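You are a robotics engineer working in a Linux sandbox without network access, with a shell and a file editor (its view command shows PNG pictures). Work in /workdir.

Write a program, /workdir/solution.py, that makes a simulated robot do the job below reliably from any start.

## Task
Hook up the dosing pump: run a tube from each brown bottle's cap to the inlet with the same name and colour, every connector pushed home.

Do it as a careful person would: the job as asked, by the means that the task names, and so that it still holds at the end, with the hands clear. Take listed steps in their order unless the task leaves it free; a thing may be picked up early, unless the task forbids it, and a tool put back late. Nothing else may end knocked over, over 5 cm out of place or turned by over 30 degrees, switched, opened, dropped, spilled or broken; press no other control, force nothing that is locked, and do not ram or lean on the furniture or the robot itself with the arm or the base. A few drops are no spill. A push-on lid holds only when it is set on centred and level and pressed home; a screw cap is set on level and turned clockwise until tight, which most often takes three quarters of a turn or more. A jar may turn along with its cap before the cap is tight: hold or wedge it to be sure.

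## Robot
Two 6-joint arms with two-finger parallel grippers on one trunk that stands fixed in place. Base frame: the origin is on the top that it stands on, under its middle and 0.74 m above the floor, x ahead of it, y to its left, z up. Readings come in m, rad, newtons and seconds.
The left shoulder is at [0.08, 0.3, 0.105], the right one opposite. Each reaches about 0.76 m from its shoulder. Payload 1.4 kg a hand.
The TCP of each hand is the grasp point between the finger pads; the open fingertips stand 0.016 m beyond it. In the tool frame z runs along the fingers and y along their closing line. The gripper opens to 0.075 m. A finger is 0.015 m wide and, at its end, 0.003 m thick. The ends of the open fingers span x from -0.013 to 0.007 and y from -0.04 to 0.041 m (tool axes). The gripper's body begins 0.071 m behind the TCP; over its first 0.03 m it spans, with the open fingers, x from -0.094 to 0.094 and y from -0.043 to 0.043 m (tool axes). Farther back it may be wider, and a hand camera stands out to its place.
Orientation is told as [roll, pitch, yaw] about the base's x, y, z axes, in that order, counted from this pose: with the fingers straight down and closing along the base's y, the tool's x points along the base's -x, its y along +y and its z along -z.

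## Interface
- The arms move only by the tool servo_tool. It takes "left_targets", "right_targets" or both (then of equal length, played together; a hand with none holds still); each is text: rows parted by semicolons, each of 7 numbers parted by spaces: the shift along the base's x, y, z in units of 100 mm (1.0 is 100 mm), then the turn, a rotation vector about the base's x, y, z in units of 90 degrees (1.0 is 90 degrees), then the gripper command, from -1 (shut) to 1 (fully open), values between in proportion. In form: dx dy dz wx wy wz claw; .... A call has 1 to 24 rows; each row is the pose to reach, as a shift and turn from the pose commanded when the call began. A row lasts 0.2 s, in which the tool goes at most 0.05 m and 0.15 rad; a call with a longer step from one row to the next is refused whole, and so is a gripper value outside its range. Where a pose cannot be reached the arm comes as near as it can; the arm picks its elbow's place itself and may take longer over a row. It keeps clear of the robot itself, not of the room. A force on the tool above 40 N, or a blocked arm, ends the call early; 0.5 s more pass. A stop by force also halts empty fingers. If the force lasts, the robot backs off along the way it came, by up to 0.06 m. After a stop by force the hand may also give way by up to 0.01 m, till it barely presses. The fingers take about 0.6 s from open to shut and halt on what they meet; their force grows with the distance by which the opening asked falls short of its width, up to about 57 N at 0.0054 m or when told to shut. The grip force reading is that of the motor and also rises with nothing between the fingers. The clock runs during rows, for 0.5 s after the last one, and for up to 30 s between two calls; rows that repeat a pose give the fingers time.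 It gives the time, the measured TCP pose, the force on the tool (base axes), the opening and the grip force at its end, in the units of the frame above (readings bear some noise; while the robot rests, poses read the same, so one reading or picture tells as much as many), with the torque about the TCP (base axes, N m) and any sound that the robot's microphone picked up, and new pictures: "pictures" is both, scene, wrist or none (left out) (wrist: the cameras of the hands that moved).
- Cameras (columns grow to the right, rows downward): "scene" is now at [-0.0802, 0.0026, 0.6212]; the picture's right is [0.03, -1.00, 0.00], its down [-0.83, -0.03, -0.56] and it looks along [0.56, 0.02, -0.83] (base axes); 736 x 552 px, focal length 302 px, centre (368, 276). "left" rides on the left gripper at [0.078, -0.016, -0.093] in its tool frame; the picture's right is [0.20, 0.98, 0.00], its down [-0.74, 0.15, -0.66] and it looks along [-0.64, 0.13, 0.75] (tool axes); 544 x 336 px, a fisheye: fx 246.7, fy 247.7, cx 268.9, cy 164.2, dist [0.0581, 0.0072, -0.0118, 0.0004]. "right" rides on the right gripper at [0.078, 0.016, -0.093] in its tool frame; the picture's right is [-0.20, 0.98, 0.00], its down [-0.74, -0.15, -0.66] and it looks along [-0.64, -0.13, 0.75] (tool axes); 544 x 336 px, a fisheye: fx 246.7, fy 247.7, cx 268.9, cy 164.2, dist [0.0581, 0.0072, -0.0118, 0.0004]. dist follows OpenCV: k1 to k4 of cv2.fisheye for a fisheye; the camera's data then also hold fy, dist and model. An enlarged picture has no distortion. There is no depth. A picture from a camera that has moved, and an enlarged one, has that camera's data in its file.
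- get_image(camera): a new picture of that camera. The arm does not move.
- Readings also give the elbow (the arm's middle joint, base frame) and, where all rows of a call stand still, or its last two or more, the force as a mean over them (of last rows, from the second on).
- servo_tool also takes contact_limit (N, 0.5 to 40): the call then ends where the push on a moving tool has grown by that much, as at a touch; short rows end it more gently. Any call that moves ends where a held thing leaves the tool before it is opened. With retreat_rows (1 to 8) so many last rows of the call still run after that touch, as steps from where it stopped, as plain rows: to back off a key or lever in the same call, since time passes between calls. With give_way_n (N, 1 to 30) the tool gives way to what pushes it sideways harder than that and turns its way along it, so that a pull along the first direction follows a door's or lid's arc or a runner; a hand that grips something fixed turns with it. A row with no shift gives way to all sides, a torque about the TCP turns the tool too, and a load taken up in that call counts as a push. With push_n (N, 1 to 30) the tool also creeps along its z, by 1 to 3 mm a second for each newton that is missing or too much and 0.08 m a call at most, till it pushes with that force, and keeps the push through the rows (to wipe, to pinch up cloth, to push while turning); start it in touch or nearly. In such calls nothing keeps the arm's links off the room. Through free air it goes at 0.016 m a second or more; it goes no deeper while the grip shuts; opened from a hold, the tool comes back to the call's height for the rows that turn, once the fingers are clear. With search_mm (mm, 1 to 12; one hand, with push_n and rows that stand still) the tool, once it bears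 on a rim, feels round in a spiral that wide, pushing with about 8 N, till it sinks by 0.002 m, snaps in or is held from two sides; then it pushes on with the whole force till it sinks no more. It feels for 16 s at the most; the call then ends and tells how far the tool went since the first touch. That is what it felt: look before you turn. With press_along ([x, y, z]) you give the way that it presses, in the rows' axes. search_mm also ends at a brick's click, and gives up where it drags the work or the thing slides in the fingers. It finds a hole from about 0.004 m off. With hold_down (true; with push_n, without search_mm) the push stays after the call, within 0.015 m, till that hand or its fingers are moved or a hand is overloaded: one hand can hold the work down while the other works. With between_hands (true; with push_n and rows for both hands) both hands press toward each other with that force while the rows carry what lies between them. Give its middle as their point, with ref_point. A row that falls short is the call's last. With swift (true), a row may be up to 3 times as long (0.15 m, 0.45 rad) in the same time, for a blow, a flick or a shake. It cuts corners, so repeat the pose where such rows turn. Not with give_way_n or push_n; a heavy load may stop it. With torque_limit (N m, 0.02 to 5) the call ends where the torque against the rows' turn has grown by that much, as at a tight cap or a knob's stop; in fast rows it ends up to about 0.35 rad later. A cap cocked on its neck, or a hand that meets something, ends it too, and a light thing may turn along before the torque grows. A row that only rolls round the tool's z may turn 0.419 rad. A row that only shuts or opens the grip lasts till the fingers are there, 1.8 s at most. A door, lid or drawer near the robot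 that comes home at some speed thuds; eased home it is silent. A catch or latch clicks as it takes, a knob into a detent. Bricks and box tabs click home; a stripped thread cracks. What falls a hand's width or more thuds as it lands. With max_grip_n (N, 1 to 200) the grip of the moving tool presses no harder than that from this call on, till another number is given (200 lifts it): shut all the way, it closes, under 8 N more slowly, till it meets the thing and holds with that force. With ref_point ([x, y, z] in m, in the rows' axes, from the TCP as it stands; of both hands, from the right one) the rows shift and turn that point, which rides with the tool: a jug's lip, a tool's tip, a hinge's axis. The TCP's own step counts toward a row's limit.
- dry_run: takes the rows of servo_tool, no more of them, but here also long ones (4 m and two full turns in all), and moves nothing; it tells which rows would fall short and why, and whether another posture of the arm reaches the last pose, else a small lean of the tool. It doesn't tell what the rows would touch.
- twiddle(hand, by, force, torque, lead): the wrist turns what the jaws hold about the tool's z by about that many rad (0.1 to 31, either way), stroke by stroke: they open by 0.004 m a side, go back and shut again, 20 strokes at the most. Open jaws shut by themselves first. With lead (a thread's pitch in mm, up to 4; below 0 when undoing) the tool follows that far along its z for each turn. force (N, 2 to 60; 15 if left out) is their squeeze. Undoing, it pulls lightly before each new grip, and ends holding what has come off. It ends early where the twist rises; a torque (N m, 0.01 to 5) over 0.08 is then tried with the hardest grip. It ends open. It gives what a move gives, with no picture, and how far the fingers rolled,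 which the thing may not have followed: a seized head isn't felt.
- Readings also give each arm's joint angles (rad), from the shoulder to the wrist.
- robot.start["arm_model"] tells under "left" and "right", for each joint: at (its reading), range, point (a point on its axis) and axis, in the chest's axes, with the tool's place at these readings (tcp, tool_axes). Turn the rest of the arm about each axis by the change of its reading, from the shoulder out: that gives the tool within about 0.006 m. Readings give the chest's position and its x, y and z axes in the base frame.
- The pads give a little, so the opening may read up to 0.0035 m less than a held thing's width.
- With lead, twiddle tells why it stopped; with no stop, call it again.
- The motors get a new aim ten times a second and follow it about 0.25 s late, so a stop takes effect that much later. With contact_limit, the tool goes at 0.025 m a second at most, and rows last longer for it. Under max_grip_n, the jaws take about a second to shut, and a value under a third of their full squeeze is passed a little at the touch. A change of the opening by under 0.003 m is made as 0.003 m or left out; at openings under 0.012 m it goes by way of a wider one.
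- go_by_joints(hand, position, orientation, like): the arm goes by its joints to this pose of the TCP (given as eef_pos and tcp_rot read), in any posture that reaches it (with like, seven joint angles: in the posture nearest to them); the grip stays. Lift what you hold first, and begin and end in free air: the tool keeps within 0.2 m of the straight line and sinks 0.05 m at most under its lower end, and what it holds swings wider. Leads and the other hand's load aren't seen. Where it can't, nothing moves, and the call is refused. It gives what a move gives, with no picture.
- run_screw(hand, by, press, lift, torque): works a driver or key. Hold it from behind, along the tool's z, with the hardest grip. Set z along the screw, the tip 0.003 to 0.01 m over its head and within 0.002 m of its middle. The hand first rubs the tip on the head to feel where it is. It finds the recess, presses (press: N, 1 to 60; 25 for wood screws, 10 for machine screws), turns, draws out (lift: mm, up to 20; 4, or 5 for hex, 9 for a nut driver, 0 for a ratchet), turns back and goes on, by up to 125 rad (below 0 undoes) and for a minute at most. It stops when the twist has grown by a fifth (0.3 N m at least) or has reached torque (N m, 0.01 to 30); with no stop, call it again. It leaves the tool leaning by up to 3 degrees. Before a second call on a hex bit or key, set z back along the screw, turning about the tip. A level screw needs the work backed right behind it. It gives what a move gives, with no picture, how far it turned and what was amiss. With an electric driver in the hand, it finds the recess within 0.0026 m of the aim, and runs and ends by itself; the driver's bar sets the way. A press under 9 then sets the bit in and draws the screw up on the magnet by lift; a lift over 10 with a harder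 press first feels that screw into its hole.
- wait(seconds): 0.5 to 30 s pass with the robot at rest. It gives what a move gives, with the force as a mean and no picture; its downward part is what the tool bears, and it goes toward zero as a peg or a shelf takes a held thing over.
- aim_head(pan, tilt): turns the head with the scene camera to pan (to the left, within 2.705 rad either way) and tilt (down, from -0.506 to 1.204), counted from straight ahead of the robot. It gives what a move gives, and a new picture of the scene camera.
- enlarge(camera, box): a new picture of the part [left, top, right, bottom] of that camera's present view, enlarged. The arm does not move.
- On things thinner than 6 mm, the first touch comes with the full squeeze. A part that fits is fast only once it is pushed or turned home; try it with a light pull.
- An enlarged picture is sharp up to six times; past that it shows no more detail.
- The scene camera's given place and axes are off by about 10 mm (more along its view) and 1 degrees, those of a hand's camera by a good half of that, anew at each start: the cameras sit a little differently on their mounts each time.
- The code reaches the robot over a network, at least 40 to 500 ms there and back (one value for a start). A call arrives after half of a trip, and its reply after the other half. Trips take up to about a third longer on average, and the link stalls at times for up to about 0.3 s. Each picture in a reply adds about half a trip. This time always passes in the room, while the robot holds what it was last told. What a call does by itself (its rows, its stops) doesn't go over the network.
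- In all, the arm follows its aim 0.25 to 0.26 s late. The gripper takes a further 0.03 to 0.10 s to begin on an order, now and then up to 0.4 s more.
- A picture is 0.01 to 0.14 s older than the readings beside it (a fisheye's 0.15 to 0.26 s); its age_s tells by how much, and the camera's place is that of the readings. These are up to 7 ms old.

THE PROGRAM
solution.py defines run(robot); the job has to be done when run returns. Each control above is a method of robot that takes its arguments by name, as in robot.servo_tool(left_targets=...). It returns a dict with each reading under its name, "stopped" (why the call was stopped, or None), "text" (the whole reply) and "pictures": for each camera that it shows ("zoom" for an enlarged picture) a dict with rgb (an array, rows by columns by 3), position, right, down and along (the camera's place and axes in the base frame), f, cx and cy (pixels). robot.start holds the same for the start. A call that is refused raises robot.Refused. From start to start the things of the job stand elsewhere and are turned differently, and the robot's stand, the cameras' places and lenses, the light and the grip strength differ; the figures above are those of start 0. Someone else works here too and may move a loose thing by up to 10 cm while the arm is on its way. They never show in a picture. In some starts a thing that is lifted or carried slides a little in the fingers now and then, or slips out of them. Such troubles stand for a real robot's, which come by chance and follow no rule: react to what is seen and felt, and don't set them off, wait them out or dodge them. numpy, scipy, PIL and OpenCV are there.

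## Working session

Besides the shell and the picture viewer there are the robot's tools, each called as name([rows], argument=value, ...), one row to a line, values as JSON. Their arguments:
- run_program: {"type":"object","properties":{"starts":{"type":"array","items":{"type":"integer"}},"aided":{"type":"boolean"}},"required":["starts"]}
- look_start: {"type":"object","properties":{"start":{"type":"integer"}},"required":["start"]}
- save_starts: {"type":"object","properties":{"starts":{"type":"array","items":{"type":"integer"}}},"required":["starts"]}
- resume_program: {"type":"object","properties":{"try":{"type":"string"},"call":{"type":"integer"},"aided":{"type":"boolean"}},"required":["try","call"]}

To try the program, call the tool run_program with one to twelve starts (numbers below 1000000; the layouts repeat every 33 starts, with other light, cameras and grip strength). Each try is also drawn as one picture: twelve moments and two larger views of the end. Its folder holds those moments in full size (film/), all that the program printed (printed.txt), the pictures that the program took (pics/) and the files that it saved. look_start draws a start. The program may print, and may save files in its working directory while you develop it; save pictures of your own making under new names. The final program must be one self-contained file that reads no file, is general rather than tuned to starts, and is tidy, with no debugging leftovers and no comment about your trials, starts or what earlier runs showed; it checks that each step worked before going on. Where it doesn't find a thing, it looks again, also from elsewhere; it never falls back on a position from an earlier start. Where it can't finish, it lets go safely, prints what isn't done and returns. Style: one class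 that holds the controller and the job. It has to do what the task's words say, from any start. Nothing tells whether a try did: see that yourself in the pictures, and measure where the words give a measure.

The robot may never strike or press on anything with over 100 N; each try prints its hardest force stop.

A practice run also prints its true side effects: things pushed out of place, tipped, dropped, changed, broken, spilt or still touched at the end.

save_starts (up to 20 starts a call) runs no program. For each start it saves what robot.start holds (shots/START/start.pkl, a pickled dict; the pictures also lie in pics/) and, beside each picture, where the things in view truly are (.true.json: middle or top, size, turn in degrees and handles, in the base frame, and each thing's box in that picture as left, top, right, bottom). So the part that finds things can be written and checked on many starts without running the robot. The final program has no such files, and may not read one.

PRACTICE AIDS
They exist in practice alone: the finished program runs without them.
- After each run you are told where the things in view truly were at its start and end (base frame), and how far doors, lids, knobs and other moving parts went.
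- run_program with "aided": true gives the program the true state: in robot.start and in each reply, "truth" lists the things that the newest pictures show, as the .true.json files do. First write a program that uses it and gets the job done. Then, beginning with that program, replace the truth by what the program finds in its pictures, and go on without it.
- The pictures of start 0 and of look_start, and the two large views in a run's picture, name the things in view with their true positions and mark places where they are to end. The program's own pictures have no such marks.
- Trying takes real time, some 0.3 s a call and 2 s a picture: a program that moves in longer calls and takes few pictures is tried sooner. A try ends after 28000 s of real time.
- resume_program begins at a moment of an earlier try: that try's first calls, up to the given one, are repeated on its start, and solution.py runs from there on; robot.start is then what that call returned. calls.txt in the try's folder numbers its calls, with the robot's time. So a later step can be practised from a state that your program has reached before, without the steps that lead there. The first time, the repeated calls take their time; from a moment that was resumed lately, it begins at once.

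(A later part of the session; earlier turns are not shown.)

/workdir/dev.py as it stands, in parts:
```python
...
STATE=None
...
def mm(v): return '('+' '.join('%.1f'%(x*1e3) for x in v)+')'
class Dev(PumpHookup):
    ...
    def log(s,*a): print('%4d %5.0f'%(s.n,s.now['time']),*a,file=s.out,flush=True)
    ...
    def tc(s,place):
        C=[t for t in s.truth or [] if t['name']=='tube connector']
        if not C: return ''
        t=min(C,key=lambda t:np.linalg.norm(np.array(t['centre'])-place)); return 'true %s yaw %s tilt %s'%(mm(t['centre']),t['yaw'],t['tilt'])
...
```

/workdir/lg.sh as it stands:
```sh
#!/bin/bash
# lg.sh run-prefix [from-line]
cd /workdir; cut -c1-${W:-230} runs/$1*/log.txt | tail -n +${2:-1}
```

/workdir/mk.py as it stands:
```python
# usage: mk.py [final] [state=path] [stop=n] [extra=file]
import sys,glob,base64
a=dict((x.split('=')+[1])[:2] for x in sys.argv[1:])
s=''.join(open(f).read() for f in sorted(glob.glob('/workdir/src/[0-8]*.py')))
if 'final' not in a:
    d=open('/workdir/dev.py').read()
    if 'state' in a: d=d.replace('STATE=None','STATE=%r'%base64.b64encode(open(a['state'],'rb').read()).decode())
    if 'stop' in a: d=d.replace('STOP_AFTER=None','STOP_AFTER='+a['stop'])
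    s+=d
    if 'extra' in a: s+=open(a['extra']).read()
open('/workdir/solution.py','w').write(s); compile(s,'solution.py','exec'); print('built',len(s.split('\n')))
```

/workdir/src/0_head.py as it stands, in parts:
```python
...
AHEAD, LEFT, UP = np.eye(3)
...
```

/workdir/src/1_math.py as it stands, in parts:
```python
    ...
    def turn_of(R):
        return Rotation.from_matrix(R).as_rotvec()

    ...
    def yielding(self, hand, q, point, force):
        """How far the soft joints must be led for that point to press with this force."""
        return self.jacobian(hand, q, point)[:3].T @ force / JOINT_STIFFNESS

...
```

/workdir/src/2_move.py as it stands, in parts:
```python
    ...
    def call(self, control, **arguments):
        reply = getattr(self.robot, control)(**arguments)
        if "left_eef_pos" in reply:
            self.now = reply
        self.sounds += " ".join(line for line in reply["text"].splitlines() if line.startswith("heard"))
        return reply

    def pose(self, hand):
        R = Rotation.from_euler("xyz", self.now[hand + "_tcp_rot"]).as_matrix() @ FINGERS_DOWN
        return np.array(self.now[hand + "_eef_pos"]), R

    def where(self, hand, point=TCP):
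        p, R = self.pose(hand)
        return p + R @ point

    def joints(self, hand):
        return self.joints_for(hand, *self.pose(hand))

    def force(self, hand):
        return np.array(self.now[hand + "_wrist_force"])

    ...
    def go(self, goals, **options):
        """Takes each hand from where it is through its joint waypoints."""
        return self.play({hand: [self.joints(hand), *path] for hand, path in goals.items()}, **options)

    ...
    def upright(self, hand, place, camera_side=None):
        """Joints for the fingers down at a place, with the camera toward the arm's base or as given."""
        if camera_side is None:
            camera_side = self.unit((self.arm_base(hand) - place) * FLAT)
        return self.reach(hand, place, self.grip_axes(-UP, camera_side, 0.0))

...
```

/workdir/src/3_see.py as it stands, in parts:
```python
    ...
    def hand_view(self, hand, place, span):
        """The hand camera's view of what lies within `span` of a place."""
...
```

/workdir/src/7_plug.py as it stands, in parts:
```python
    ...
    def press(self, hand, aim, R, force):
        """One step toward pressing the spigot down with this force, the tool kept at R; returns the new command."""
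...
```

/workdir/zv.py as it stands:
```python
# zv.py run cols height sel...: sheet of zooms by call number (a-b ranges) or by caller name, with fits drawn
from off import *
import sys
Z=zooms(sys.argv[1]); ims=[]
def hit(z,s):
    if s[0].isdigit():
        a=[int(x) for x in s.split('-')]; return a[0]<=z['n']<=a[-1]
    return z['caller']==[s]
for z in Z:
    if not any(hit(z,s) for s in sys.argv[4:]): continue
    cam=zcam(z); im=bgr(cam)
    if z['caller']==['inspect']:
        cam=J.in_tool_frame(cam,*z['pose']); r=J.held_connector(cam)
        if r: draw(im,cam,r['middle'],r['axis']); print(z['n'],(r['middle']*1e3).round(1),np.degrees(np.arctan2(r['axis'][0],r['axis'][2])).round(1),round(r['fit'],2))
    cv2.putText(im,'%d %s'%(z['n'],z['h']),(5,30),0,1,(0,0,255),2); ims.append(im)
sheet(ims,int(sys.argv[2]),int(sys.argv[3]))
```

run_program(starts=[0,7,12,22], aided=true)

```text
start 0: the program ran to its end; ended at 23 s after 19 calls; force stops 0; side effects: none; picture: runs/041_start0/film.png
truly, at the start (base frame, m): feed tube middle [0.398, 0.099, 0.003]; tube connector middle [0.41, -0.148, 0.006], turned 3.0 degrees; tube connector middle [0.387, 0.345, 0.006], turned -177.0 degrees; feed tube middle [0.255, -0.028, 0.004]; tube connector middle [0.269, -0.275, 0.006], turned 2.0 degrees; tube connector middle [0.227, 0.217, 0.006], turned -170.0 degrees; feed tube middle [0.317, 0.08, 0.003]; tube connector middle [0.321, -0.167, 0.006], turned 1.0 degrees; tube connector middle [0.312, 0.327, 0.006], turned -179.0 degrees; feed tube middle [0.251, 0.049, 0.003]; tube connector middle [0.232, -0.197, 0.006], turned -5.0 degrees; tube connector middle [0.271, 0.295, 0.006], turned 176.0 degrees; catch bottle middle [0.3, -0.383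, 0.046], turned 90.0 degrees; catch bottle middle [0.3, -0.467, 0.046], turned 90.0 degrees; marine feed bottle middle [0.175, 0.295, 0.055], turned 90.0 degrees; black divider middle [0.395, 0.525, 0.03], turned 90.0 degrees
truly, at the end (base frame, m): feed tube middle [0.398, 0.099, 0.003]; tube connector middle [0.41, -0.148, 0.006], turned 3.0 degrees; tube connector middle [0.387, 0.345, 0.006], turned -177.0 degrees; feed tube middle [0.255, -0.028, 0.004]; tube connector middle [0.269, -0.275, 0.006], turned 2.0 degrees; tube connector middle [0.227, 0.217, 0.006], turned -170.0 degrees; feed tube middle [0.317, 0.08, 0.003]; tube connector middle [0.321, -0.167, 0.006], turned 1.0 degrees; tube connector middle [0.312, 0.327, 0.006], turned -179.0 degrees; feed tube middle [0.251, 0.049, 0.003]; tube connector middle [0.232, -0.197, 0.006], turned -5.0 degrees; tube connector middle [0.271, 0.295, 0.006], turned 176.0 degrees; amber feed bottle middle [0.175, -0.115, 0.055], turned 90.0 degrees; citrus feed bottle middle [0.175, -0.195, 0.055], turned 90.0 degrees; violet feed bottle middle [0.175, 0.215, 0.055], turned 90.0 degrees; dosing pump middle [0.184, 0.049, 0.039], turned 90.0 degrees

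start 7: the program ran to its end; ended at 23 s after 19 calls; force stops 0; side effects: none; picture: runs/041_start7/film.png
truly, at the start (base frame, m): feed tube middle [0.396, 0.099, 0.003]; tube connector middle [0.376, -0.147, 0.006], turned -5.0 degrees; tube connector middle [0.417, 0.345, 0.006], turned 175.0 degrees; feed tube middle [0.278, -0.046, 0.004]; tube connector middle [0.234, -0.287, 0.006], turned -2.0 degrees; tube connector middle [0.334, 0.193, 0.006], turned 168.0 degrees; feed tube middle [0.348, -0.001, 0.003]; tube connector middle [0.33, -0.248, 0.006], turned -4.0 degrees; tube connector middle [0.365, 0.245, 0.006], turned 176.0 degrees; feed tube middle [0.299, 0.078, 0.003]; tube connector middle [0.286, -0.168, 0.006], turned -4.0 degrees; tube connector middle [0.322, 0.322, 0.006], turned 169.0 degrees; catch bottle middle [0.3, -0.383, 0.046], turned 90.0 degrees; catch bottle middle [0.3, -0.467, 0.046], turned 90.0 degrees; marine feed bottle middle [0.175, 0.295, 0.055], turned 90.0 degrees; black divider middle [0.395, 0.525, 0.03], turned 90.0 degrees
truly, at the end (base frame, m): feed tube middle [0.396, 0.099, 0.003]; tube connector middle [0.376, -0.147, 0.006], turned -5.0 degrees; tube connector middle [0.417, 0.345, 0.006], turned 175.0 degrees; feed tube middle [0.278, -0.046, 0.004]; tube connector middle [0.234, -0.287, 0.006], turned -2.0 degrees; tube connector middle [0.334, 0.193, 0.006], turned 168.0 degrees; feed tube middle [0.348, -0.001, 0.003]; tube connector middle [0.33, -0.248, 0.006], turned -4.0 degrees; tube connector middle [0.365, 0.245, 0.006], turned 176.0 degrees; feed tube middle [0.299, 0.078, 0.003]; tube connector middle [0.286, -0.168, 0.006], turned -4.0 degrees; tube connector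 middle [0.322, 0.322, 0.006], turned 169.0 degrees; amber feed bottle middle [0.175, -0.115, 0.055], turned 90.0 degrees; citrus feed bottle middle [0.175, -0.195, 0.055], turned 90.0 degrees; violet feed bottle middle [0.175, 0.215, 0.055], turned 90.0 degrees; dosing pump middle [0.201, 0.049, 0.039], turned 90.0 degrees

start 12: the program ran to its end; ended at 23 s after 19 calls; force stops 0; side effects: none; picture: runs/041_start12/film.png
truly, at the start (base frame, m): feed tube middle [0.393, -0.063, 0.003]; tube connector middle [0.414, -0.309, 0.006], turned 5.0 degrees; tube connector middle [0.373, 0.183, 0.006], turned -175.0 degrees; feed tube middle [0.337, -0.008, 0.004]; tube connector middle [0.345, -0.255, 0.006], turned 0.0 degrees; tube connector middle [0.333, 0.238, 0.006], turned -177.0 degrees; feed tube middle [0.342, 0.087, 0.003]; tube connector middle [0.313, -0.158, 0.006], turned -5.0 degrees; tube connector middle [0.378, 0.331, 0.006], turned 174.0 degrees; feed tube middle [0.285, -0.024, 0.003]; tube connector middle [0.31, -0.27, 0.006], turned 6.0 degrees; tube connector middle [0.258, 0.222, 0.006], turned -174.0 degrees; catch bottle middle [0.3, -0.383, 0.046], turned 90.0 degrees; catch bottle middle [0.3, -0.467, 0.046], turned 90.0 degrees; marine feed bottle middle [0.175, 0.295, 0.055], turned 90.0 degrees; violet feed bottle middle [0.175, 0.215, 0.055], turned 90.0 degrees
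truly, at the end (base frame, m): feed tube middle [0.393, -0.063, 0.003]; tube connector middle [0.414, -0.309, 0.006], turned 5.0 degrees; tube connector middle [0.373, 0.183, 0.006], turned -175.0 degrees; feed tube middle [0.337, -0.008, 0.004]; tube connector middle [0.345, -0.255, 0.006], turned 0.0 degrees; tube connector middle [0.333, 0.238, 0.006], turned -177.0 degrees; feed tube middle [0.342, 0.087, 0.003]; tube connector middle [0.313, -0.158, 0.006], turned -5.0 degrees; tube connector middle [0.378, 0.331, 0.006], turned 174.0 degrees; feed tube middle [0.285, -0.024, 0.003]; tube connector middle [0.31, -0.27, 0.006], turned 6.0 degrees; tube connector middle [0.258, 0.222, 0.006], turned -174.0 degrees; amber feed bottle middle [0.175, -0.115, 0.055], turned 90.0 degrees; citrus feed bottle middle [0.175, -0.195, 0.055], turned 90.0 degrees; violet feed bottle middle [0.175, 0.215, 0.055], turned 90.0 degrees; dosing pump middle [0.193, 0.044, 0.039], turned 90.0 degrees

start 22: the program ran to its end; ended at 23 s after 19 calls; force stops 0; side effects: none; picture: runs/041_start22/film.png
truly, at the start (base frame, m): feed tube middle [0.413, 0.008, 0.003]; tube connector middle [0.416, -0.239, 0.006], turned 1.0 degrees; tube connector middle [0.411, 0.255, 0.006], turned -179.0 degrees; feed tube middle [0.383, 0.092, 0.003]; tube connector middle [0.403, -0.154, 0.006], turned 5.0 degrees; tube connector middle [0.364, 0.338, 0.006], turned -175.0 degrees; feed tube middle [0.331, 0.031, 0.003]; tube connector middle [0.344, -0.216, 0.006], turned 3.0 degrees; tube connector middle [0.317, 0.278, 0.006], turned -177.0 degrees; feed tube middle [0.267, -0.021, 0.003]; tube connector middle [0.264, -0.268, 0.006], turned -1.0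 degrees; tube connector middle [0.269, 0.226, 0.006], turned 179.0 degrees; catch bottle middle [0.3, -0.383, 0.046], turned 90.0 degrees; catch bottle middle [0.3, -0.467, 0.046], turned 90.0 degrees; marine feed bottle middle [0.175, 0.295, 0.055], turned 90.0 degrees; violet feed bottle middle [0.175, 0.215, 0.055], turned 90.0 degrees
truly, at the end (base frame, m): feed tube middle [0.413, 0.008, 0.003]; tube connector middle [0.416, -0.239, 0.006], turned 1.0 degrees; tube connector middle [0.411, 0.255, 0.006], turned -179.0 degrees; feed tube middle [0.383, 0.092, 0.003]; tube connector middle [0.403, -0.154, 0.006], turned 5.0 degrees; tube connector middle [0.364, 0.338, 0.006], turned -175.0 degrees; feed tube middle [0.331, 0.031, 0.003]; tube connector middle [0.344, -0.216, 0.006], turned 3.0 degrees; tube connector middle [0.317, 0.278, 0.006], turned -177.0 degrees; feed tube middle [0.267, -0.021, 0.003]; tube connector middle [0.264, -0.268, 0.006], turned -1.0 degrees; tube connector middle [0.269, 0.226, 0.006], turned 179.0 degrees; amber feed bottle middle [0.175, -0.115, 0.055], turned 90.0 degrees; citrus feed bottle middle [0.175, -0.195, 0.055], turned 90.0 degrees; violet feed bottle middle [0.175, 0.215, 0.055], turned 90.0 degrees; dosing pump middle [0.157, 0.052, 0.039], turned 86.0 degrees
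```

```bash
cd /workdir && for r in runs/041*; do echo $r; cut -c11- $r/log.txt; done
```

```text
runs/041_start0
   50.0   48.1   45.3   40.2   42.7   40.3   47.3 |   42.0   44.8   40.4   45.6   41.3   41.8 | [-0.4 -0.9  0.8] [-0.8  0.   0.5]
    0.0   11.6   15.3    4.3    8.5    2.7   15.8 |    6.5    7.9   13.5    3.4    6.0    9.3 | [-0.4 -0.1 -1.1] [-0.3  1.4 -0.5]
  -50.0  -44.0  -30.1  -50.1  -37.2  -46.3  -38.0 |  -44.8  -45.2  -41.7  -35.6  -46.0  -44.0 | [ 0.4 -0.1 -0.7] [ 0.6  1.1 -1. ]
    0.0    1.1   -0.9  -14.3    1.7   -9.2   -1.6 |    0.9  -10.9   -1.4   -7.1   -9.3   -1.6 | [-0.8  0.3  0.3] [-0.5 -0.4 -0.7]
    5.0    5.8    3.8  -11.6    4.9   -0.8    2.8 |    7.3   -6.0    4.5   -2.8   -4.6    5.0 | [-0.6 -0.8  1.3] [ 0.9 -0.5  0.1]
   10.0   10.2    5.1   -1.9    5.2    5.1    6.6 |    9.0   -0.7    4.5    1.6    3.1    3.7 | [0.  0.6 0.6] [0.2 0.4 0.8]
   15.0   11.9    9.8    1.5   11.3    9.1    5.7 |   12.2    5.0   11.4    4.0    8.5    6.9 | [ 0.2 -0.6 -0.2] [ 0.4 -0.3  1.5]
   10.0   10.1   10.1   -0.5   12.2    9.2    7.9 |    9.9    4.7   12.9    4.6    6.9    8.6 | [ 1.2 -0.2  0.8] [-0.1  0.1 -0.2]
    5.0    7.7   10.5   -1.3   10.8    7.9    7.6 |    8.8    4.6   11.7    4.2    6.1    7.4 | [ 0.6  0.2 -0.1] [-0.9  0.2 -0.9]
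    0.0    5.3    9.7   -0.4    5.0    7.7    6.5 |    6.2    3.7    3.1    1.7    3.0    8.0 | [-0.4 -0.1  0.7] [0.3 0.2 0.3]
   -5.0    4.8    7.8   -1.5    2.9    0.4    5.0 |   -0.9    4.1    2.0    0.3    1.5    2.7 | [ 0.4  0.1 -0.8] [ 1.  -0.5  0.2]
  -10.0   -3.5   -0.3   -3.1   -3.2   -2.5   -2.4 |   -3.2    3.1   -5.6   -0.0   -5.3    1.7 | [-0.4 -0.2 -0.2] [ 0.1  0.6 -0.3]
  -15.0   -9.8   -3.5  -11.3   -7.3  -11.4   -8.0 |  -10.2   -2.9   -8.3   -6.3  -11.9   -6.6 | [0.7 0.7 0.2] [0.2 0.5 0.2]
  -20.0  -16.9   -9.4  -14.7  -13.4  -13.5  -13.0 |  -14.0  -10.3   -9.0  -13.7  -15.6  -12.6 | [ 0.5 -0.9  0.1] [-0.1  1.1 -0.4]
  -25.0  -20.6  -10.8  -21.5  -18.4  -15.7  -16.7 |  -24.5  -20.5   -7.0  -25.5  -16.9  -18.8 | [-0.1  1.  -0.2] [0.4 1.5 0.5]
  -30.0  -22.6  -18.4  -26.5  -23.6  -27.2  -18.0 |  -25.9  -22.5  -15.7  -26.9  -23.7  -21.6 | [0.8 0.  0.5] [-0.6 -1.3 -1.4]
   30.0   27.5   19.6   19.3   24.4   23.0   26.5 |   28.7   18.7   27.9   22.1   19.5   23.8 | [-0.4 -0.1  0.1] [-0.2  0.2  0.3]
    0.0    1.0   12.2    6.1    7.0    7.4    7.5 |   10.6   14.6    1.7    9.8    2.8   13.3 | [ 0.5  0.1 -0.3] [-0.4 -0.2 -1.8]
runs/041_start12
   50.0   43.8   42.9   42.5   49.2   42.0   41.9 |   43.8   49.5   39.4   49.5   42.1   41.6 | [-0.6 -0.2  0.8] [ 0.3 -0.9 -0.5]
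    0.0    0.4   14.1    2.1   10.9    6.8    4.9 |   -0.6    6.8   10.9    5.6    6.3    0.2 | [ 0.9 -0.3 -0.6] [-0.3  0.4 -1.8]
  -50.0  -47.8  -43.8  -36.8  -48.6  -43.1  -41.2 |  -47.7  -44.0  -33.2  -47.2  -41.6  -46.8 | [ 0.1  0.4 -0.6] [0.1 0.  0.4]
    0.0   -1.9   -8.1   -1.4  -11.6   -7.7   -6.0 |   -7.5   -4.1   -6.4   -4.8   -4.3  -11.4 | [ 0.1 -0.2 -1.4] [ 1.2  1.8 -0.2]
    5.0    2.8   -4.9    3.4   -7.8   -1.0   -2.8 |    2.8   -1.8   -4.8   -1.2   -5.0   -3.7 | [-0.3  0.  -0.4] [-0.3 -0.1  0.9]
   10.0    9.3    4.9    5.5    2.8    4.3    2.4 |    5.2    3.3    4.5    6.5    1.3    2.4 | [-0.2 -0.1  0.4] [0.  0.6 0.4]
   15.0   17.4    8.7   10.6   12.0    6.9   14.6 |   10.3   11.1    7.2   15.1    5.3    6.6 | [ 0.2 -0.1  0.1] [0.3 1.2 0.3]
   10.0   13.8    7.8   12.1   10.4    5.4   12.0 |    5.3   10.8    8.0    8.5    6.9    3.4 | [ 0.1 -0.3  0.4] [ 0.6  0.8 -0.3]
    5.0   12.9    7.9    9.6   11.9    3.5   13.1 |    3.8   10.2    8.1    7.2    6.0    2.7 | [-0.4  0.7  0. ] [-0.3  0.4  0.2]
    0.0    7.6    6.1    9.0    5.8    2.3   12.2 |    1.5   11.2    5.9    8.4    3.7    3.3 | [ 1.3  0.  -0.5] [-0.1 -0.1 -0.7]
   -5.0    2.5    2.7    4.4    4.8   -3.9    9.4 |   -7.2    5.4    2.3    1.3    3.7   -2.3 | [ 0.2  1.  -0.6] [ 0.4  0.5 -0.6]
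  -10.0   -2.8    1.5   -8.9    0.3   -5.8   -1.7 |   -7.0    2.3   -5.0    0.3   -4.9   -1.1 | [ 0.2  0.9 -0.4] [-0.2  0.3 -0.8]
  -15.0   -7.4   -2.8  -13.8   -3.7  -13.1   -3.8 |  -12.6   -6.7   -8.1   -8.9   -9.8  -11.4 | [-0.3  0.2 -0.4] [-0.5  0.5  0.7]
  -20.0  -15.0  -10.3  -14.0  -11.9  -15.8  -10.4 |  -16.1   -9.4  -10.0  -11.3  -15.2  -14.6 | [ 1.7 -0.3  0.5] [ 0.5 -0.1 -0.6]
  -25.0  -16.6  -18.7  -12.0  -23.9  -20.2  -11.7 |  -24.2  -17.9  -13.6  -22.1  -15.7  -20.5 | [ 1.1  0.  -0.6] [ 0.2  0.9 -0.3]
  -30.0  -20.7  -20.6  -22.3  -23.7  -26.6  -15.2 |  -29.5  -18.2  -22.8  -21.6  -19.1  -25.7 | [-0.3  0.1 -0.6] [ 0.6  0.2 -0.3]
   30.0   28.0   26.9   15.4   26.8   21.7   21.7 |   28.3   18.1   33.4   15.7   24.6   21.6 | [-0.5  0.1  1.3] [-0.3  0.2  0.9]
    0.0    9.8   10.0   12.8    7.8    2.2    8.9 |    9.4   14.1   16.8    3.4    5.5    8.7 | [ 1.3 -0.4 -0.7] [-0.3  0.4 -0.2]
runs/041_start22
   50.0   43.8   42.2   39.4   45.8   43.1   42.0 |   44.8   40.5   43.1   42.9   41.1   39.7 | [-0.6 -0.5  0.3] [0.2 0.  0.4]
    0.0    5.4   13.7    5.4    8.8    6.3    5.8 |    2.5   13.7    4.1   12.2    3.8    3.5 | [-0.3  0.2 -0.3] [0.1 0.9 0.1]
  -50.0  -47.6  -42.6  -38.1  -47.1  -42.1  -48.0 |  -47.2  -39.4  -37.3  -43.6  -45.9  -44.1 | [-0.3  0.3 -0.8] [-0.4  0.6 -1.4]
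    0.0   -5.4   -2.6  -15.4    1.8   -6.5   -8.8 |   -4.7   -5.3   -9.5   -6.7   -7.4  -12.1 | [-0.1  0.1  0.9] [ 0.5 -0.5  0.3]
    5.0   -0.2   -3.1   -2.9    1.2    1.5   -5.0 |   -0.2   -1.2   -1.8   -0.9    2.3   -1.2 | [ 1.5 -0.7  0.4] [ 0.5 -0.3  0.8]
   10.0    4.0    2.7    6.1    5.3    5.6    6.1 |    6.1    5.9    3.1    7.2    2.1    3.3 | [ 0.  -0.4  0. ] [ 0.9 -0.4  0.1]
   15.0   10.7    8.3   10.3    7.2   12.3   11.3 |   11.2    6.3   11.2    7.3   10.8    7.2 | [-0.7 -1.   0.4] [-0.4 -0.9  0. ]
   10.0    8.8    8.7    9.3    9.7   11.4   11.3 |    7.8    7.4   12.0    8.1    9.9    7.9 | [ 0.6 -0.6  0.1] [-0.4  0.8  0.4]
    5.0    5.9    7.6   10.2    9.0   10.0    8.4 |    6.6    6.7   12.2    6.8    9.2    5.6 | [-0.5  0.  -0.7] [-1.3 -0.4 -1. ]
    0.0    0.5    9.9    2.3   10.5    9.1    5.2 |    6.0    6.4    6.7    6.6    1.3    6.4 | [-0.6 -0.1 -0.7] [-0.3 -0.9  0.1]
   -5.0   -3.6    3.5    2.6    0.3    2.6   -0.1 |   -1.5    5.5    5.9    3.9    2.0    0.7 | [ 1.  -0.2  0.6] [ 1.4  0.7 -0.4]
  -10.0   -4.7   -4.3    0.7   -8.0   -5.5   -2.4 |   -6.6   -1.5    4.3   -4.4   -1.8   -3.5 | [ 1.  -1.1 -0.1] [ 0.   0.  -0.5]
  -15.0   -8.8   -4.3   -8.2   -7.8  -10.6   -5.1 |  -10.5   -6.3   -4.3  -11.0   -8.4   -7.0 | [0.1 0.7 0.2] [ 0.   0.3 -0.6]
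  -20.0  -17.4   -6.6  -13.8  -12.3  -12.2  -15.8 |  -16.1   -7.3  -13.4  -11.0  -13.8  -12.6 | [ 0.   0.9 -0.8] [ 0.1  0.1 -0.5]
  -25.0  -20.4  -16.4  -11.8  -20.8  -18.9  -16.9 |  -19.3  -12.8  -17.0  -17.0  -25.7  -15.5 | [-0.6  0.5 -0.1] [-0.7  0.1 -1.2]
  -30.0  -29.5  -19.9  -21.2  -24.9  -22.2  -26.7 |  -26.1  -20.7  -23.0  -25.9  -26.3  -20.3 | [-0.4  0.2 -0.6] [-0.3  0.4 -1.7]
   30.0   23.8   21.4   19.9   26.0   24.6   23.7 |   24.6   23.2   18.3   24.1   21.4   20.7 | [ 0.5 -0.1 -0.4] [-0.6 -1.7  0.2]
    0.0    5.5    9.5    3.0    7.6    6.0    5.3 |    1.2   16.4    0.5   13.0    6.2    2.3 | [ 0.1  0.5 -0.5] [0.2 0.3 0.7]
runs/041_start7
   50.0   43.8   40.1   46.1   41.1   45.3   43.0 |   48.1   44.6   39.1   49.5   39.1   42.8 | [-0.6 -0.4  0.2] [1.2 0.9 0.7]
    0.0    2.9   13.0    7.6    7.8    5.4    2.3 |    5.3   13.3    4.8   10.5    6.3    4.4 | [ 0.   0.3 -0.8] [ 0.1  0.2 -0.6]
  -50.0  -47.2  -40.4  -39.5  -41.2  -40.4  -43.3 |  -41.3  -39.9  -39.6  -42.0  -44.3  -40.5 | [-0.8  0.  -0.8] [-0.1  0.4 -1. ]
    0.0   -3.7   -9.3   -1.6   -6.2   -6.5   -6.0 |   -3.0   -3.0  -13.8    0.2   -8.9   -8.2 | [-0.6 -0.7 -0.5] [ 0.  -0.2  0.6]
    5.0    2.4   -2.7    1.8   -2.5   -1.4    1.3 |    3.1   -0.3   -2.8    1.6   -6.3   -3.1 | [ 0.5 -0.4  0.1] [-0.2 -0.3  0.4]
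   10.0    6.4   -0.9   10.5    1.0    5.4    4.7 |    6.0    1.7    6.3    4.1    6.2   -0.8 | [-1.7  0.7 -0.9] [ 0.1 -0.1  0.5]
   15.0   10.9    4.0   13.2    7.8   10.9    8.5 |    8.4    6.7    6.9    9.5   10.0    6.3 | [-0.7  1.1  0.6] [ 0.3 -0.6  1.2]
   10.0    8.7    7.3   11.6   11.4    8.2    8.0 |    7.7    5.2    8.4    7.7    9.1    5.5 | [ 0.2 -0.5 -1. ] [ 0.1 -1.   0.4]
    5.0    4.9    7.4   10.9   10.2    9.2    7.3 |    4.6    5.5    7.5    8.7    8.3    5.4 | [-0.2 -0.7 -0.5] [ 1.1 -0.6  0. ]
    0.0    6.6    6.4    9.1    6.2    2.6    7.2 |    3.4    7.3    4.6    9.5    7.1    4.1 | [ 0.5  0.6 -0.3] [-1.3 -0.1 -0.5]
   -5.0    0.6    7.1   -0.3    6.8    0.6    3.5 |    1.3    3.8    4.3    1.0    0.9    1.1 | [-0.8 -0.2 -0.8] [-0.6  0.2 -1.3]
  -10.0   -4.0    3.5    0.8   -2.9   -4.8   -0.5 |   -4.2    2.1   -2.0    0.2   -5.4   -3.1 | [ 1.3  0.1 -0.4] [ 0.7  0.5 -0.2]
  -15.0  -11.7   -1.9   -8.4   -6.5   -9.6   -9.2 |  -10.5   -7.9   -2.9  -10.7   -8.4   -7.0 | [-0.5  1.4 -1.1] [ 0.  -0.4 -1.3]
  -20.0  -15.6   -7.5  -11.4  -12.4  -14.6  -13.3 |  -14.8  -13.1   -5.6  -16.1  -11.9  -13.4 | [ 0.4 -0.4  0.1] [-0.7  1.4 -1.2]
  -25.0  -20.0  -13.5  -19.0  -17.0  -19.5  -18.5 |  -21.2  -16.2  -13.2  -17.9  -17.7  -17.1 | [-1.6  0.8  0. ] [0.1 0.1 0. ]
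  -30.0  -27.1  -20.1  -21.7  -23.8  -23.7  -26.4 |  -23.3  -22.6  -16.0  -25.2  -22.7  -17.8 | [ 1.2  0.3 -1.3] [ 0.2 -0.2 -0.7]
   30.0   25.4   28.0   19.3   27.2   25.4   25.0 |   25.0   25.2   21.9   29.7   21.8   21.4 | [ 0.6 -0.8  1. ] [ 0.1  0.2 -0.1]
    0.0    4.5   17.0    7.0   10.7    6.4    3.5 |    3.0   12.9    7.3    7.9    7.5    2.1 | [ 1.  -0.2 -1. ] [0.9 0.8 0.4]
```

View /workdir/v/a.png

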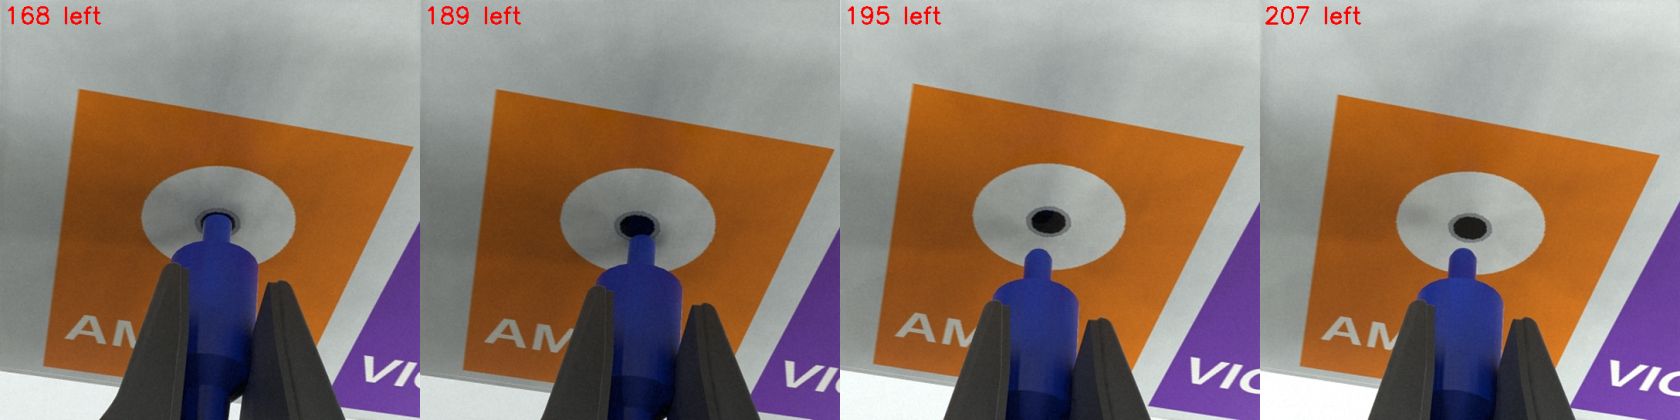

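```bash
cd /workdir && cat > x1.py <<'EOF'

def run(robot):
    s=Dev(robot); s.out=open('log.txt','w'); h='left'
    q0=s.upright(h,np.array([0.18,-0.02,0.17]),-AHEAD)
    s.go({h:[s.upright(h,np.array([0.3,0.1,0.2]),-AHEAD),q0]})
    p0,R0=s.pose(h); cmd=np.zeros(3)
    def step(d,n=1,tag='',**k):
        nonlocal cmd
        d=np.array(d)*1e-3
        r=s.call('servo_tool',left_targets=';'.join('%.6f %.6f %.6f 0 0 0 1'%tuple(d*10*(i+1)/n) for i in range(n)),**k); cmd=cmd+d
        p,R=s.pose(h); s.log(tag,mm(cmd),'err',mm(p-p0-cmd),'pos',mm(p-p0),mm(s.turn_of(R@R0.T)),np.array(r['left_joint angles']))
    for i in range(4): step((0,0,0),tag='zero')
    for i in range(2): step((0,0,0),n=5,tag='zero5')
    for i in range(8): step((0,0,-0.1),tag='tiny')
    for i in range(8): step((0,0,-1),tag='1mm')
    for i in range(4): step((0,0,-1),n=5,tag='1mm5')
    for i in range(3): step((0,0,10),tag='up'); step((0,0,-10),n=8,tag='down')
    for i in range(3): s.call('wait',seconds=2); p,R=s.pose(h); s.log('wait',mm(p-p0))
    for i in range(6): step((0,0,-1),tag='1mm cl',contact_limit=10)
EOF
python3 mk.py extra=x1.py
```

```text
built 1247
```

run_program(starts=[0], aided=true)

```text
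start 0: the program ran to its end; ended at 52 s after 42 calls; force stops 0; side effects: none; picture: runs/042_start0/film.png
truly, at the start (base frame, m): feed tube middle [0.398, 0.099, 0.003]; tube connector middle [0.41, -0.148, 0.006], turned 3.0 degrees; tube connector middle [0.387, 0.345, 0.006], turned -177.0 degrees; feed tube middle [0.255, -0.028, 0.004]; tube connector middle [0.269, -0.275, 0.006], turned 2.0 degrees; tube connector middle [0.227, 0.217, 0.006], turned -170.0 degrees; feed tube middle [0.317, 0.08, 0.003]; tube connector middle [0.321, -0.167, 0.006], turned 1.0 degrees; tube connector middle [0.312, 0.327, 0.006], turned -179.0 degrees; feed tube middle [0.251, 0.049, 0.003]; tube connector middle [0.232, -0.197, 0.006], turned -5.0 degrees; tube connector middle [0.271, 0.295, 0.006], turned 176.0 degrees; catch bottle middle [0.3, -0.383, 0.046], turned 90.0 degrees; catch bottle middle [0.3, -0.467, 0.046], turned 90.0 degrees; marine feed bottle middle [0.175, 0.295, 0.055], turned 90.0 degrees; black divider middle [0.395, 0.525, 0.03], turned 90.0 degrees
truly, at the end (base frame, m): feed tube middle [0.398, 0.099, 0.003]; tube connector middle [0.41, -0.148, 0.006], turned 3.0 degrees; tube connector middle [0.387, 0.345, 0.006], turned -177.0 degrees; feed tube middle [0.255, -0.028, 0.004]; tube connector middle [0.269, -0.275, 0.006], turned 2.0 degrees; tube connector middle [0.227, 0.217, 0.006], turned -170.0 degrees; feed tube middle [0.317, 0.08, 0.003]; tube connector middle [0.321, -0.167, 0.006], turned 1.0 degrees; tube connector middle [0.312, 0.327, 0.006], turned -179.0 degrees; feed tube middle [0.251, 0.049, 0.003]; tube connector middle [0.232, -0.197, 0.006], turned -5.0 degrees; tube connector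 middle [0.271, 0.295, 0.006], turned 176.0 degrees; dosing pump middle [0.184, 0.049, 0.039], turned 90.0 degrees; amber feed bottle middle [0.175, -0.115, 0.055], turned 90.0 degrees; catch bottle middle [0.3, -0.383, 0.046], turned 90.0 degrees; catch bottle middle [0.3, -0.467, 0.046], turned 90.0 degrees
```

```bash
cd /workdir && for r in runs/042*; do echo $r; cut -c6- $r/log.txt; done
```

```text
runs/042_start0
    4 zero (0.0 0.0 0.0) err (-0.9 -0.4 0.1) pos (-0.9 -0.4 0.1) (-0.0 -0.0 -4.0) [1.093 0.3   0.    1.293 1.484 1.562 1.086]
    5 zero (0.0 0.0 0.0) err (-0.9 -0.4 0.1) pos (-0.9 -0.4 0.1) (-0.0 -0.0 -4.0) [1.093 0.3   0.    1.293 1.484 1.562 1.086]
    6 zero (0.0 0.0 0.0) err (-0.9 -0.4 0.2) pos (-0.9 -0.4 0.2) (-0.0 -0.0 -4.0) [1.093 0.3   0.    1.293 1.484 1.562 1.086]
    6 zero (0.0 0.0 0.0) err (-0.9 -0.5 0.2) pos (-0.9 -0.5 0.2) (-0.0 -0.0 -4.0) [1.093 0.3   0.    1.293 1.484 1.562 1.086]
    8 zero5 (0.0 0.0 0.0) err (-0.9 -0.5 0.2) pos (-0.9 -0.5 0.2) (-2.0 0.0 -4.0) [1.093 0.3   0.    1.292 1.484 1.562 1.086]
   10 zero5 (0.0 0.0 0.0) err (-0.8 -0.6 0.3) pos (-0.8 -0.6 0.3) (-2.0 1.0 -2.0) [1.093 0.3   0.    1.292 1.484 1.562 1.086]
   10 tiny (0.0 0.0 -0.1) err (-0.8 -0.6 0.4) pos (-0.8 -0.6 0.3) (-2.0 1.0 -2.0) [1.093 0.3   0.    1.292 1.484 1.562 1.086]
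   11 tiny (0.0 0.0 -0.2) err (-0.8 -0.6 0.5) pos (-0.8 -0.6 0.3) (-2.0 1.0 -2.0) [1.093 0.3   0.    1.292 1.484 1.562 1.086]
   12 tiny (0.0 0.0 -0.3) err (-1.1 -0.8 0.6) pos (-1.1 -0.8 0.3) (-2.0 0.0 -4.0) [1.094 0.3   0.    1.292 1.484 1.562 1.087]
   13 tiny (0.0 0.0 -0.4) err (-0.6 -0.6 0.8) pos (-0.6 -0.6 0.4) (-2.0 0.0 -2.0) [1.093 0.3   0.    1.292 1.484 1.562 1.087]
   14 tiny (0.0 0.0 -0.5) err (-0.8 -0.7 0.9) pos (-0.8 -0.7 0.4) (-2.0 0.0 -2.0) [1.093 0.3   0.    1.292 1.484 1.562 1.087]
   15 tiny (0.0 0.0 -0.6) err (-0.9 -0.9 1.0) pos (-0.9 -0.9 0.4) (-2.0 0.0 -2.0) [1.093 0.3   0.    1.292 1.484 1.562 1.087]
   16 tiny (0.0 0.0 -0.7) err (0.1 -0.9 1.1) pos (0.1 -0.9 0.4) (-2.0 0.0 -0.0) [1.091 0.3   0.    1.292 1.484 1.562 1.087]
   16 tiny (0.0 0.0 -0.8) err (-0.3 -1.0 1.2) pos (-0.3 -1.0 0.4) (-2.0 0.0 -2.0) [1.093 0.3   0.    1.292 1.484 1.562 1.087]
   17 1mm (0.0 0.0 -1.8) err (-0.4 -1.2 2.0) pos (-0.4 -1.2 0.2) (-2.0 0.0 -2.0) [1.093 0.3   0.    1.292 1.484 1.562 1.087]
   18 1mm (0.0 0.0 -2.8) err (-0.9 -0.4 2.2) pos (-0.9 -0.4 -0.6) (0.0 1.0 -2.0) [1.093 0.3   0.    1.295 1.484 1.562 1.087]
   19 1mm (0.0 0.0 -3.8) err (-0.8 -0.4 2.9) pos (-0.8 -0.4 -0.9) (0.0 2.0 -2.0) [1.093 0.3   0.    1.295 1.482 1.562 1.087]
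   20 1mm (0.0 0.0 -4.8) err (-1.1 -0.5 2.5) pos (-1.1 -0.5 -2.3) (1.0 2.0 -2.0) [1.093 0.3   0.    1.302 1.477 1.562 1.087]
   20 1mm (0.0 0.0 -5.8) err (-0.9 -0.4 2.8) pos (-0.9 -0.4 -3.0) (1.0 2.0 -2.0) [1.093 0.3   0.    1.306 1.475 1.562 1.087]
   21 1mm (0.0 0.0 -6.8) err (-0.3 -0.3 2.4) pos (-0.3 -0.3 -4.4) (3.0 2.0 0.1) [1.091 0.3   0.    1.309 1.47  1.562 1.087]
   22 1mm (0.0 0.0 -7.8) err (-0.3 -0.3 2.2) pos (-0.3 -0.3 -5.6) (3.0 4.0 0.1) [1.093 0.3   0.    1.316 1.466 1.562 1.087]
   23 1mm (0.0 0.0 -8.8) err (-0.9 -0.3 1.5) pos (-0.9 -0.3 -7.3) (5.0 4.0 -1.9) [1.093 0.3   0.    1.323 1.461 1.562 1.087]
   25 1mm5 (0.0 0.0 -9.8) err (-0.5 -0.5 -0.4) pos (-0.5 -0.5 -10.2) (7.0 4.0 -1.9) [1.093 0.3   0.    1.333 1.45  1.562 1.087]
   26 1mm5 (0.0 0.0 -10.8) err (-0.8 -0.7 -0.8) pos (-0.8 -0.7 -11.6) (7.0 5.0 -1.9) [1.093 0.3   0.    1.339 1.447 1.562 1.087]
   28 1mm5 (0.0 0.0 -11.8) err (-1.6 -0.4 -1.1) pos (-1.6 -0.4 -12.9) (11.0 8.0 -1.8) [1.094 0.3   0.    1.346 1.443 1.562 1.087]
   30 1mm5 (0.0 0.0 -12.8) err (-1.4 -0.7 -0.5) pos (-1.4 -0.7 -13.3) (11.0 6.0 -1.8) [1.094 0.3   0.    1.347 1.442 1.562 1.089]
   30 up (0.0 0.0 -2.8) err (-1.4 0.7 -3.2) pos (-1.4 0.7 -6.0) (11.0 6.0 0.2) [1.093 0.3   0.    1.318 1.471 1.562 1.087]
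   32 down (0.0 0.0 -12.8) err (-1.2 -0.5 -1.5) pos (-1.2 -0.5 -14.3) (11.0 6.0 -1.8) [1.094 0.3   0.    1.351 1.436 1.562 1.089]
   33 up (0.0 0.0 -2.8) err (-1.6 0.7 -4.4) pos (-1.6 0.7 -7.2) (11.0 8.0 -1.8) [1.093 0.3   0.    1.323 1.466 1.562 1.087]
   36 down (0.0 0.0 -12.8) err (-0.4 -0.8 0.3) pos (-0.4 -0.8 -12.5) (7.0 4.0 0.1) [1.093 0.3   0.    1.344 1.442 1.562 1.087]
   36 up (0.0 0.0 -2.8) err (-1.1 -0.2 -1.4) pos (-1.1 -0.2 -4.2) (5.0 4.0 -1.9) [1.093 0.3   0.    1.309 1.473 1.562 1.087]
   39 down (0.0 0.0 -12.8) err (-0.9 -1.2 1.9) pos (-0.9 -1.2 -10.9) (5.0 4.0 -1.9) [1.094 0.3   0.    1.337 1.445 1.562 1.089]
   41 wait (-1.0 -1.1 -11.0)
   44 wait (-1.0 -1.0 -11.1)
   47 wait (-1.1 -1.0 -11.2)
   47 1mm cl (0.0 0.0 -13.8) err (-1.2 -1.0 0.6) pos (-1.2 -1.0 -13.2) (7.0 4.0 -1.9) [1.094 0.3   0.    1.347 1.438 1.562 1.089]
   48 1mm cl (0.0 0.0 -14.8) err (-0.9 -1.3 0.6) pos (-0.9 -1.3 -14.2) (7.0 4.0 -1.9) [1.094 0.3   0.    1.351 1.433 1.562 1.089]
   49 1mm cl (0.0 0.0 -15.8) err (-1.4 -0.7 -1.6) pos (-1.4 -0.7 -17.4) (10.0 5.0 -1.8) [1.094 0.298 0.    1.365 1.426 1.562 1.089]
   50 1mm cl (0.0 0.0 -16.8) err (-1.3 -0.9 -1.0) pos (-1.3 -0.9 -17.8) (10.0 5.0 -1.8) [1.094 0.3   0.    1.367 1.424 1.562 1.089]
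   51 1mm cl (0.0 0.0 -17.8) err (-0.9 -0.1 -2.6) pos (-0.9 -0.1 -20.4) (14.0 9.0 0.3) [1.093 0.3   0.    1.377 1.417 1.562 1.089]
   52 1mm cl (0.0 0.0 -18.8) err (-0.6 -0.5 -1.6) pos (-0.6 -0.5 -20.4) (12.0 8.0 0.2) [1.093 0.298 0.    1.377 1.415 1.562 1.089]
```

```bash
cd /workdir && cat > x2.py <<'EOF'

def load(robot):
    s=Dev.__new__(Dev); s.__dict__.update(pickle.loads(base64.b64decode(STATE))); s.robot=robot; s.now=robot.start
    for c in list(s.mount.values())+[s.head]: c['rgb']=np.zeros(c['rgb'],np.uint8)
    s.out=open('log.txt','w'); return s
def run(robot):
    s=load(robot); h='left'; tip=s.held[h]['tip']; s.hole=s.where(h,tip); R=s.pose(h)[1]
    def look(): s.hand_view(h,s.hole,0.02); s.log('   look',s.tc(s.hole))
    look()
    q=s.joints(h); aim=q+s.yielding(h,q,tip,-s.force(h))
    for f in (3,4,6,8,11,14,17,20,23):
        aim=s.press(h,aim,R,f); look()
        if 'snap' in s.sounds: break
EOF
python3 mk.py state=runs/040_start0/state_170.pkl extra=x2.py; sed -n 165,170p runs/040_start0/calls.txt
```

```text
built 1241
165 252.9 s servo_tool
166 255.0 s servo_tool
167 256.2 s servo_tool
168 256.3 s enlarge
169 257.5 s servo_tool
170 259.1 s servo_tool
```

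resume_program(try="runs/040_start0", call=168, aided=true)

```text
start 0: the program ran to its end; ended at 266 s after 13 calls; force stops 0; side effects: feed tube a is still touched; feed tube b is still touched; feed tube is still touched; picture: runs/043_start0/film.png
truly, at the start (base frame, m): feed tube middle [0.398, 0.099, 0.003]; tube connector middle [0.41, -0.148, 0.006], turned 3.0 degrees; tube connector middle [0.387, 0.345, 0.006], turned -177.0 degrees; feed tube middle [0.255, -0.028, 0.004]; tube connector middle [0.269, -0.275, 0.006], turned 2.0 degrees; tube connector middle [0.227, 0.217, 0.006], turned -170.0 degrees; feed tube middle [0.317, 0.08, 0.003]; tube connector middle [0.321, -0.167, 0.006], turned 1.0 degrees; tube connector middle [0.312, 0.327, 0.006], turned -179.0 degrees; feed tube middle [0.251, 0.049, 0.003]; tube connector middle [0.232, -0.197, 0.006], turned -5.0 degrees; tube connector middle [0.271, 0.295, 0.006], turned 176.0 degrees; catch bottle middle [0.3, -0.383, 0.046], turned 90.0 degrees; catch bottle middle [0.3, -0.467, 0.046], turned 90.0 degrees; marine feed bottle middle [0.175, 0.295, 0.055], turned 90.0 degrees; black divider middle [0.395, 0.525, 0.03], turned 90.0 degrees
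truly, at the end (base frame, m): feed tube middle [0.398, 0.099, 0.003]; tube connector middle [0.41, -0.148, 0.006], turned 3.0 degrees; tube connector middle [0.387, 0.345, 0.006], turned -177.0 degrees; feed tube middle [0.322, -0.153, 0.148]; tube connector middle [0.355, -0.288, 0.115], turned -68.0 degrees; tube connector middle [0.178, -0.026, 0.086], turned -68.0 degrees; feed tube middle [0.319, 0.08, 0.003]; tube connector middle [0.321, -0.167, 0.006], turned 1.0 degrees; tube connector middle [0.312, 0.327, 0.006], turned -180.0 degrees; feed tube middle [0.252, 0.048, 0.003]; tube connector middle [0.232, -0.198, 0.006], turned -6.0 degrees; tube connector middle [0.27, 0.294, 0.006], turned 176.0 degrees; dosing pump middle [0.184, 0.049, 0.039], turned 90.0 degrees; amber feed bottle middle [0.175, -0.115, 0.055], turned 90.0 degrees; catch bottle middle [0.3, -0.383, 0.046], turned 90.0 degrees; citrus feed bottle middle [0.175, -0.195, 0.055], turned 90.0 degrees
```

```bash
cd /workdir && ./lg.sh 043; python3 zv.py 043 5 340 1-999
```

```text
 171   256    look true (178.0 -26.0 94.0) yaw -68.0 tilt 4
 172   258     press 3 tip (-2.7 -0.8 -0.5) F [ 0.5 -0.3  2.6] rot [-0.1  0.5 -0.3]
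 173   258    look true (178.0 -26.0 94.0) yaw -68.0 tilt 4
 174   260     press 4 tip (-1.9 -0.6 -1.1) F [-0.4 -0.3  3.7] rot [-0.1  0.4  0. ]
 175   260    look true (178.0 -26.0 94.0) yaw -68.0 tilt 4
 176   261     press 6 tip (-3.1 -1.0 -2.4) F [ 0.6 -1.   6.4] rot [-0.1  0.5 -0.1]
 177   261    look true (178.0 -26.0 93.0) yaw -68.0 tilt 4
 178   262     press 8 tip (-2.5 -1.0 -2.6) F [1.5 1.7 6.2] rot [-0.   0.3  0.1]
 179   262    look true (178.0 -26.0 93.0) yaw -68.0 tilt 4
 180   264     press 11 tip (-1.4 2.1 -5.8) F [-1.7 -0.7 12. ] rot [0.9 0.3 0.2]
 181   264    look true (178.0 -26.0 91.0) yaw -68.0 tilt 4
 182   266    TXT heard: snap
 182   266     press 14 tip (-3.7 0.7 -9.8) F [ 0.4 -1.4 13.6] rot [ 0.4  0.4 -0.1]
 183   266    look true (178.0 -26.0 86.0) yaw -68.0 tilt 3
```

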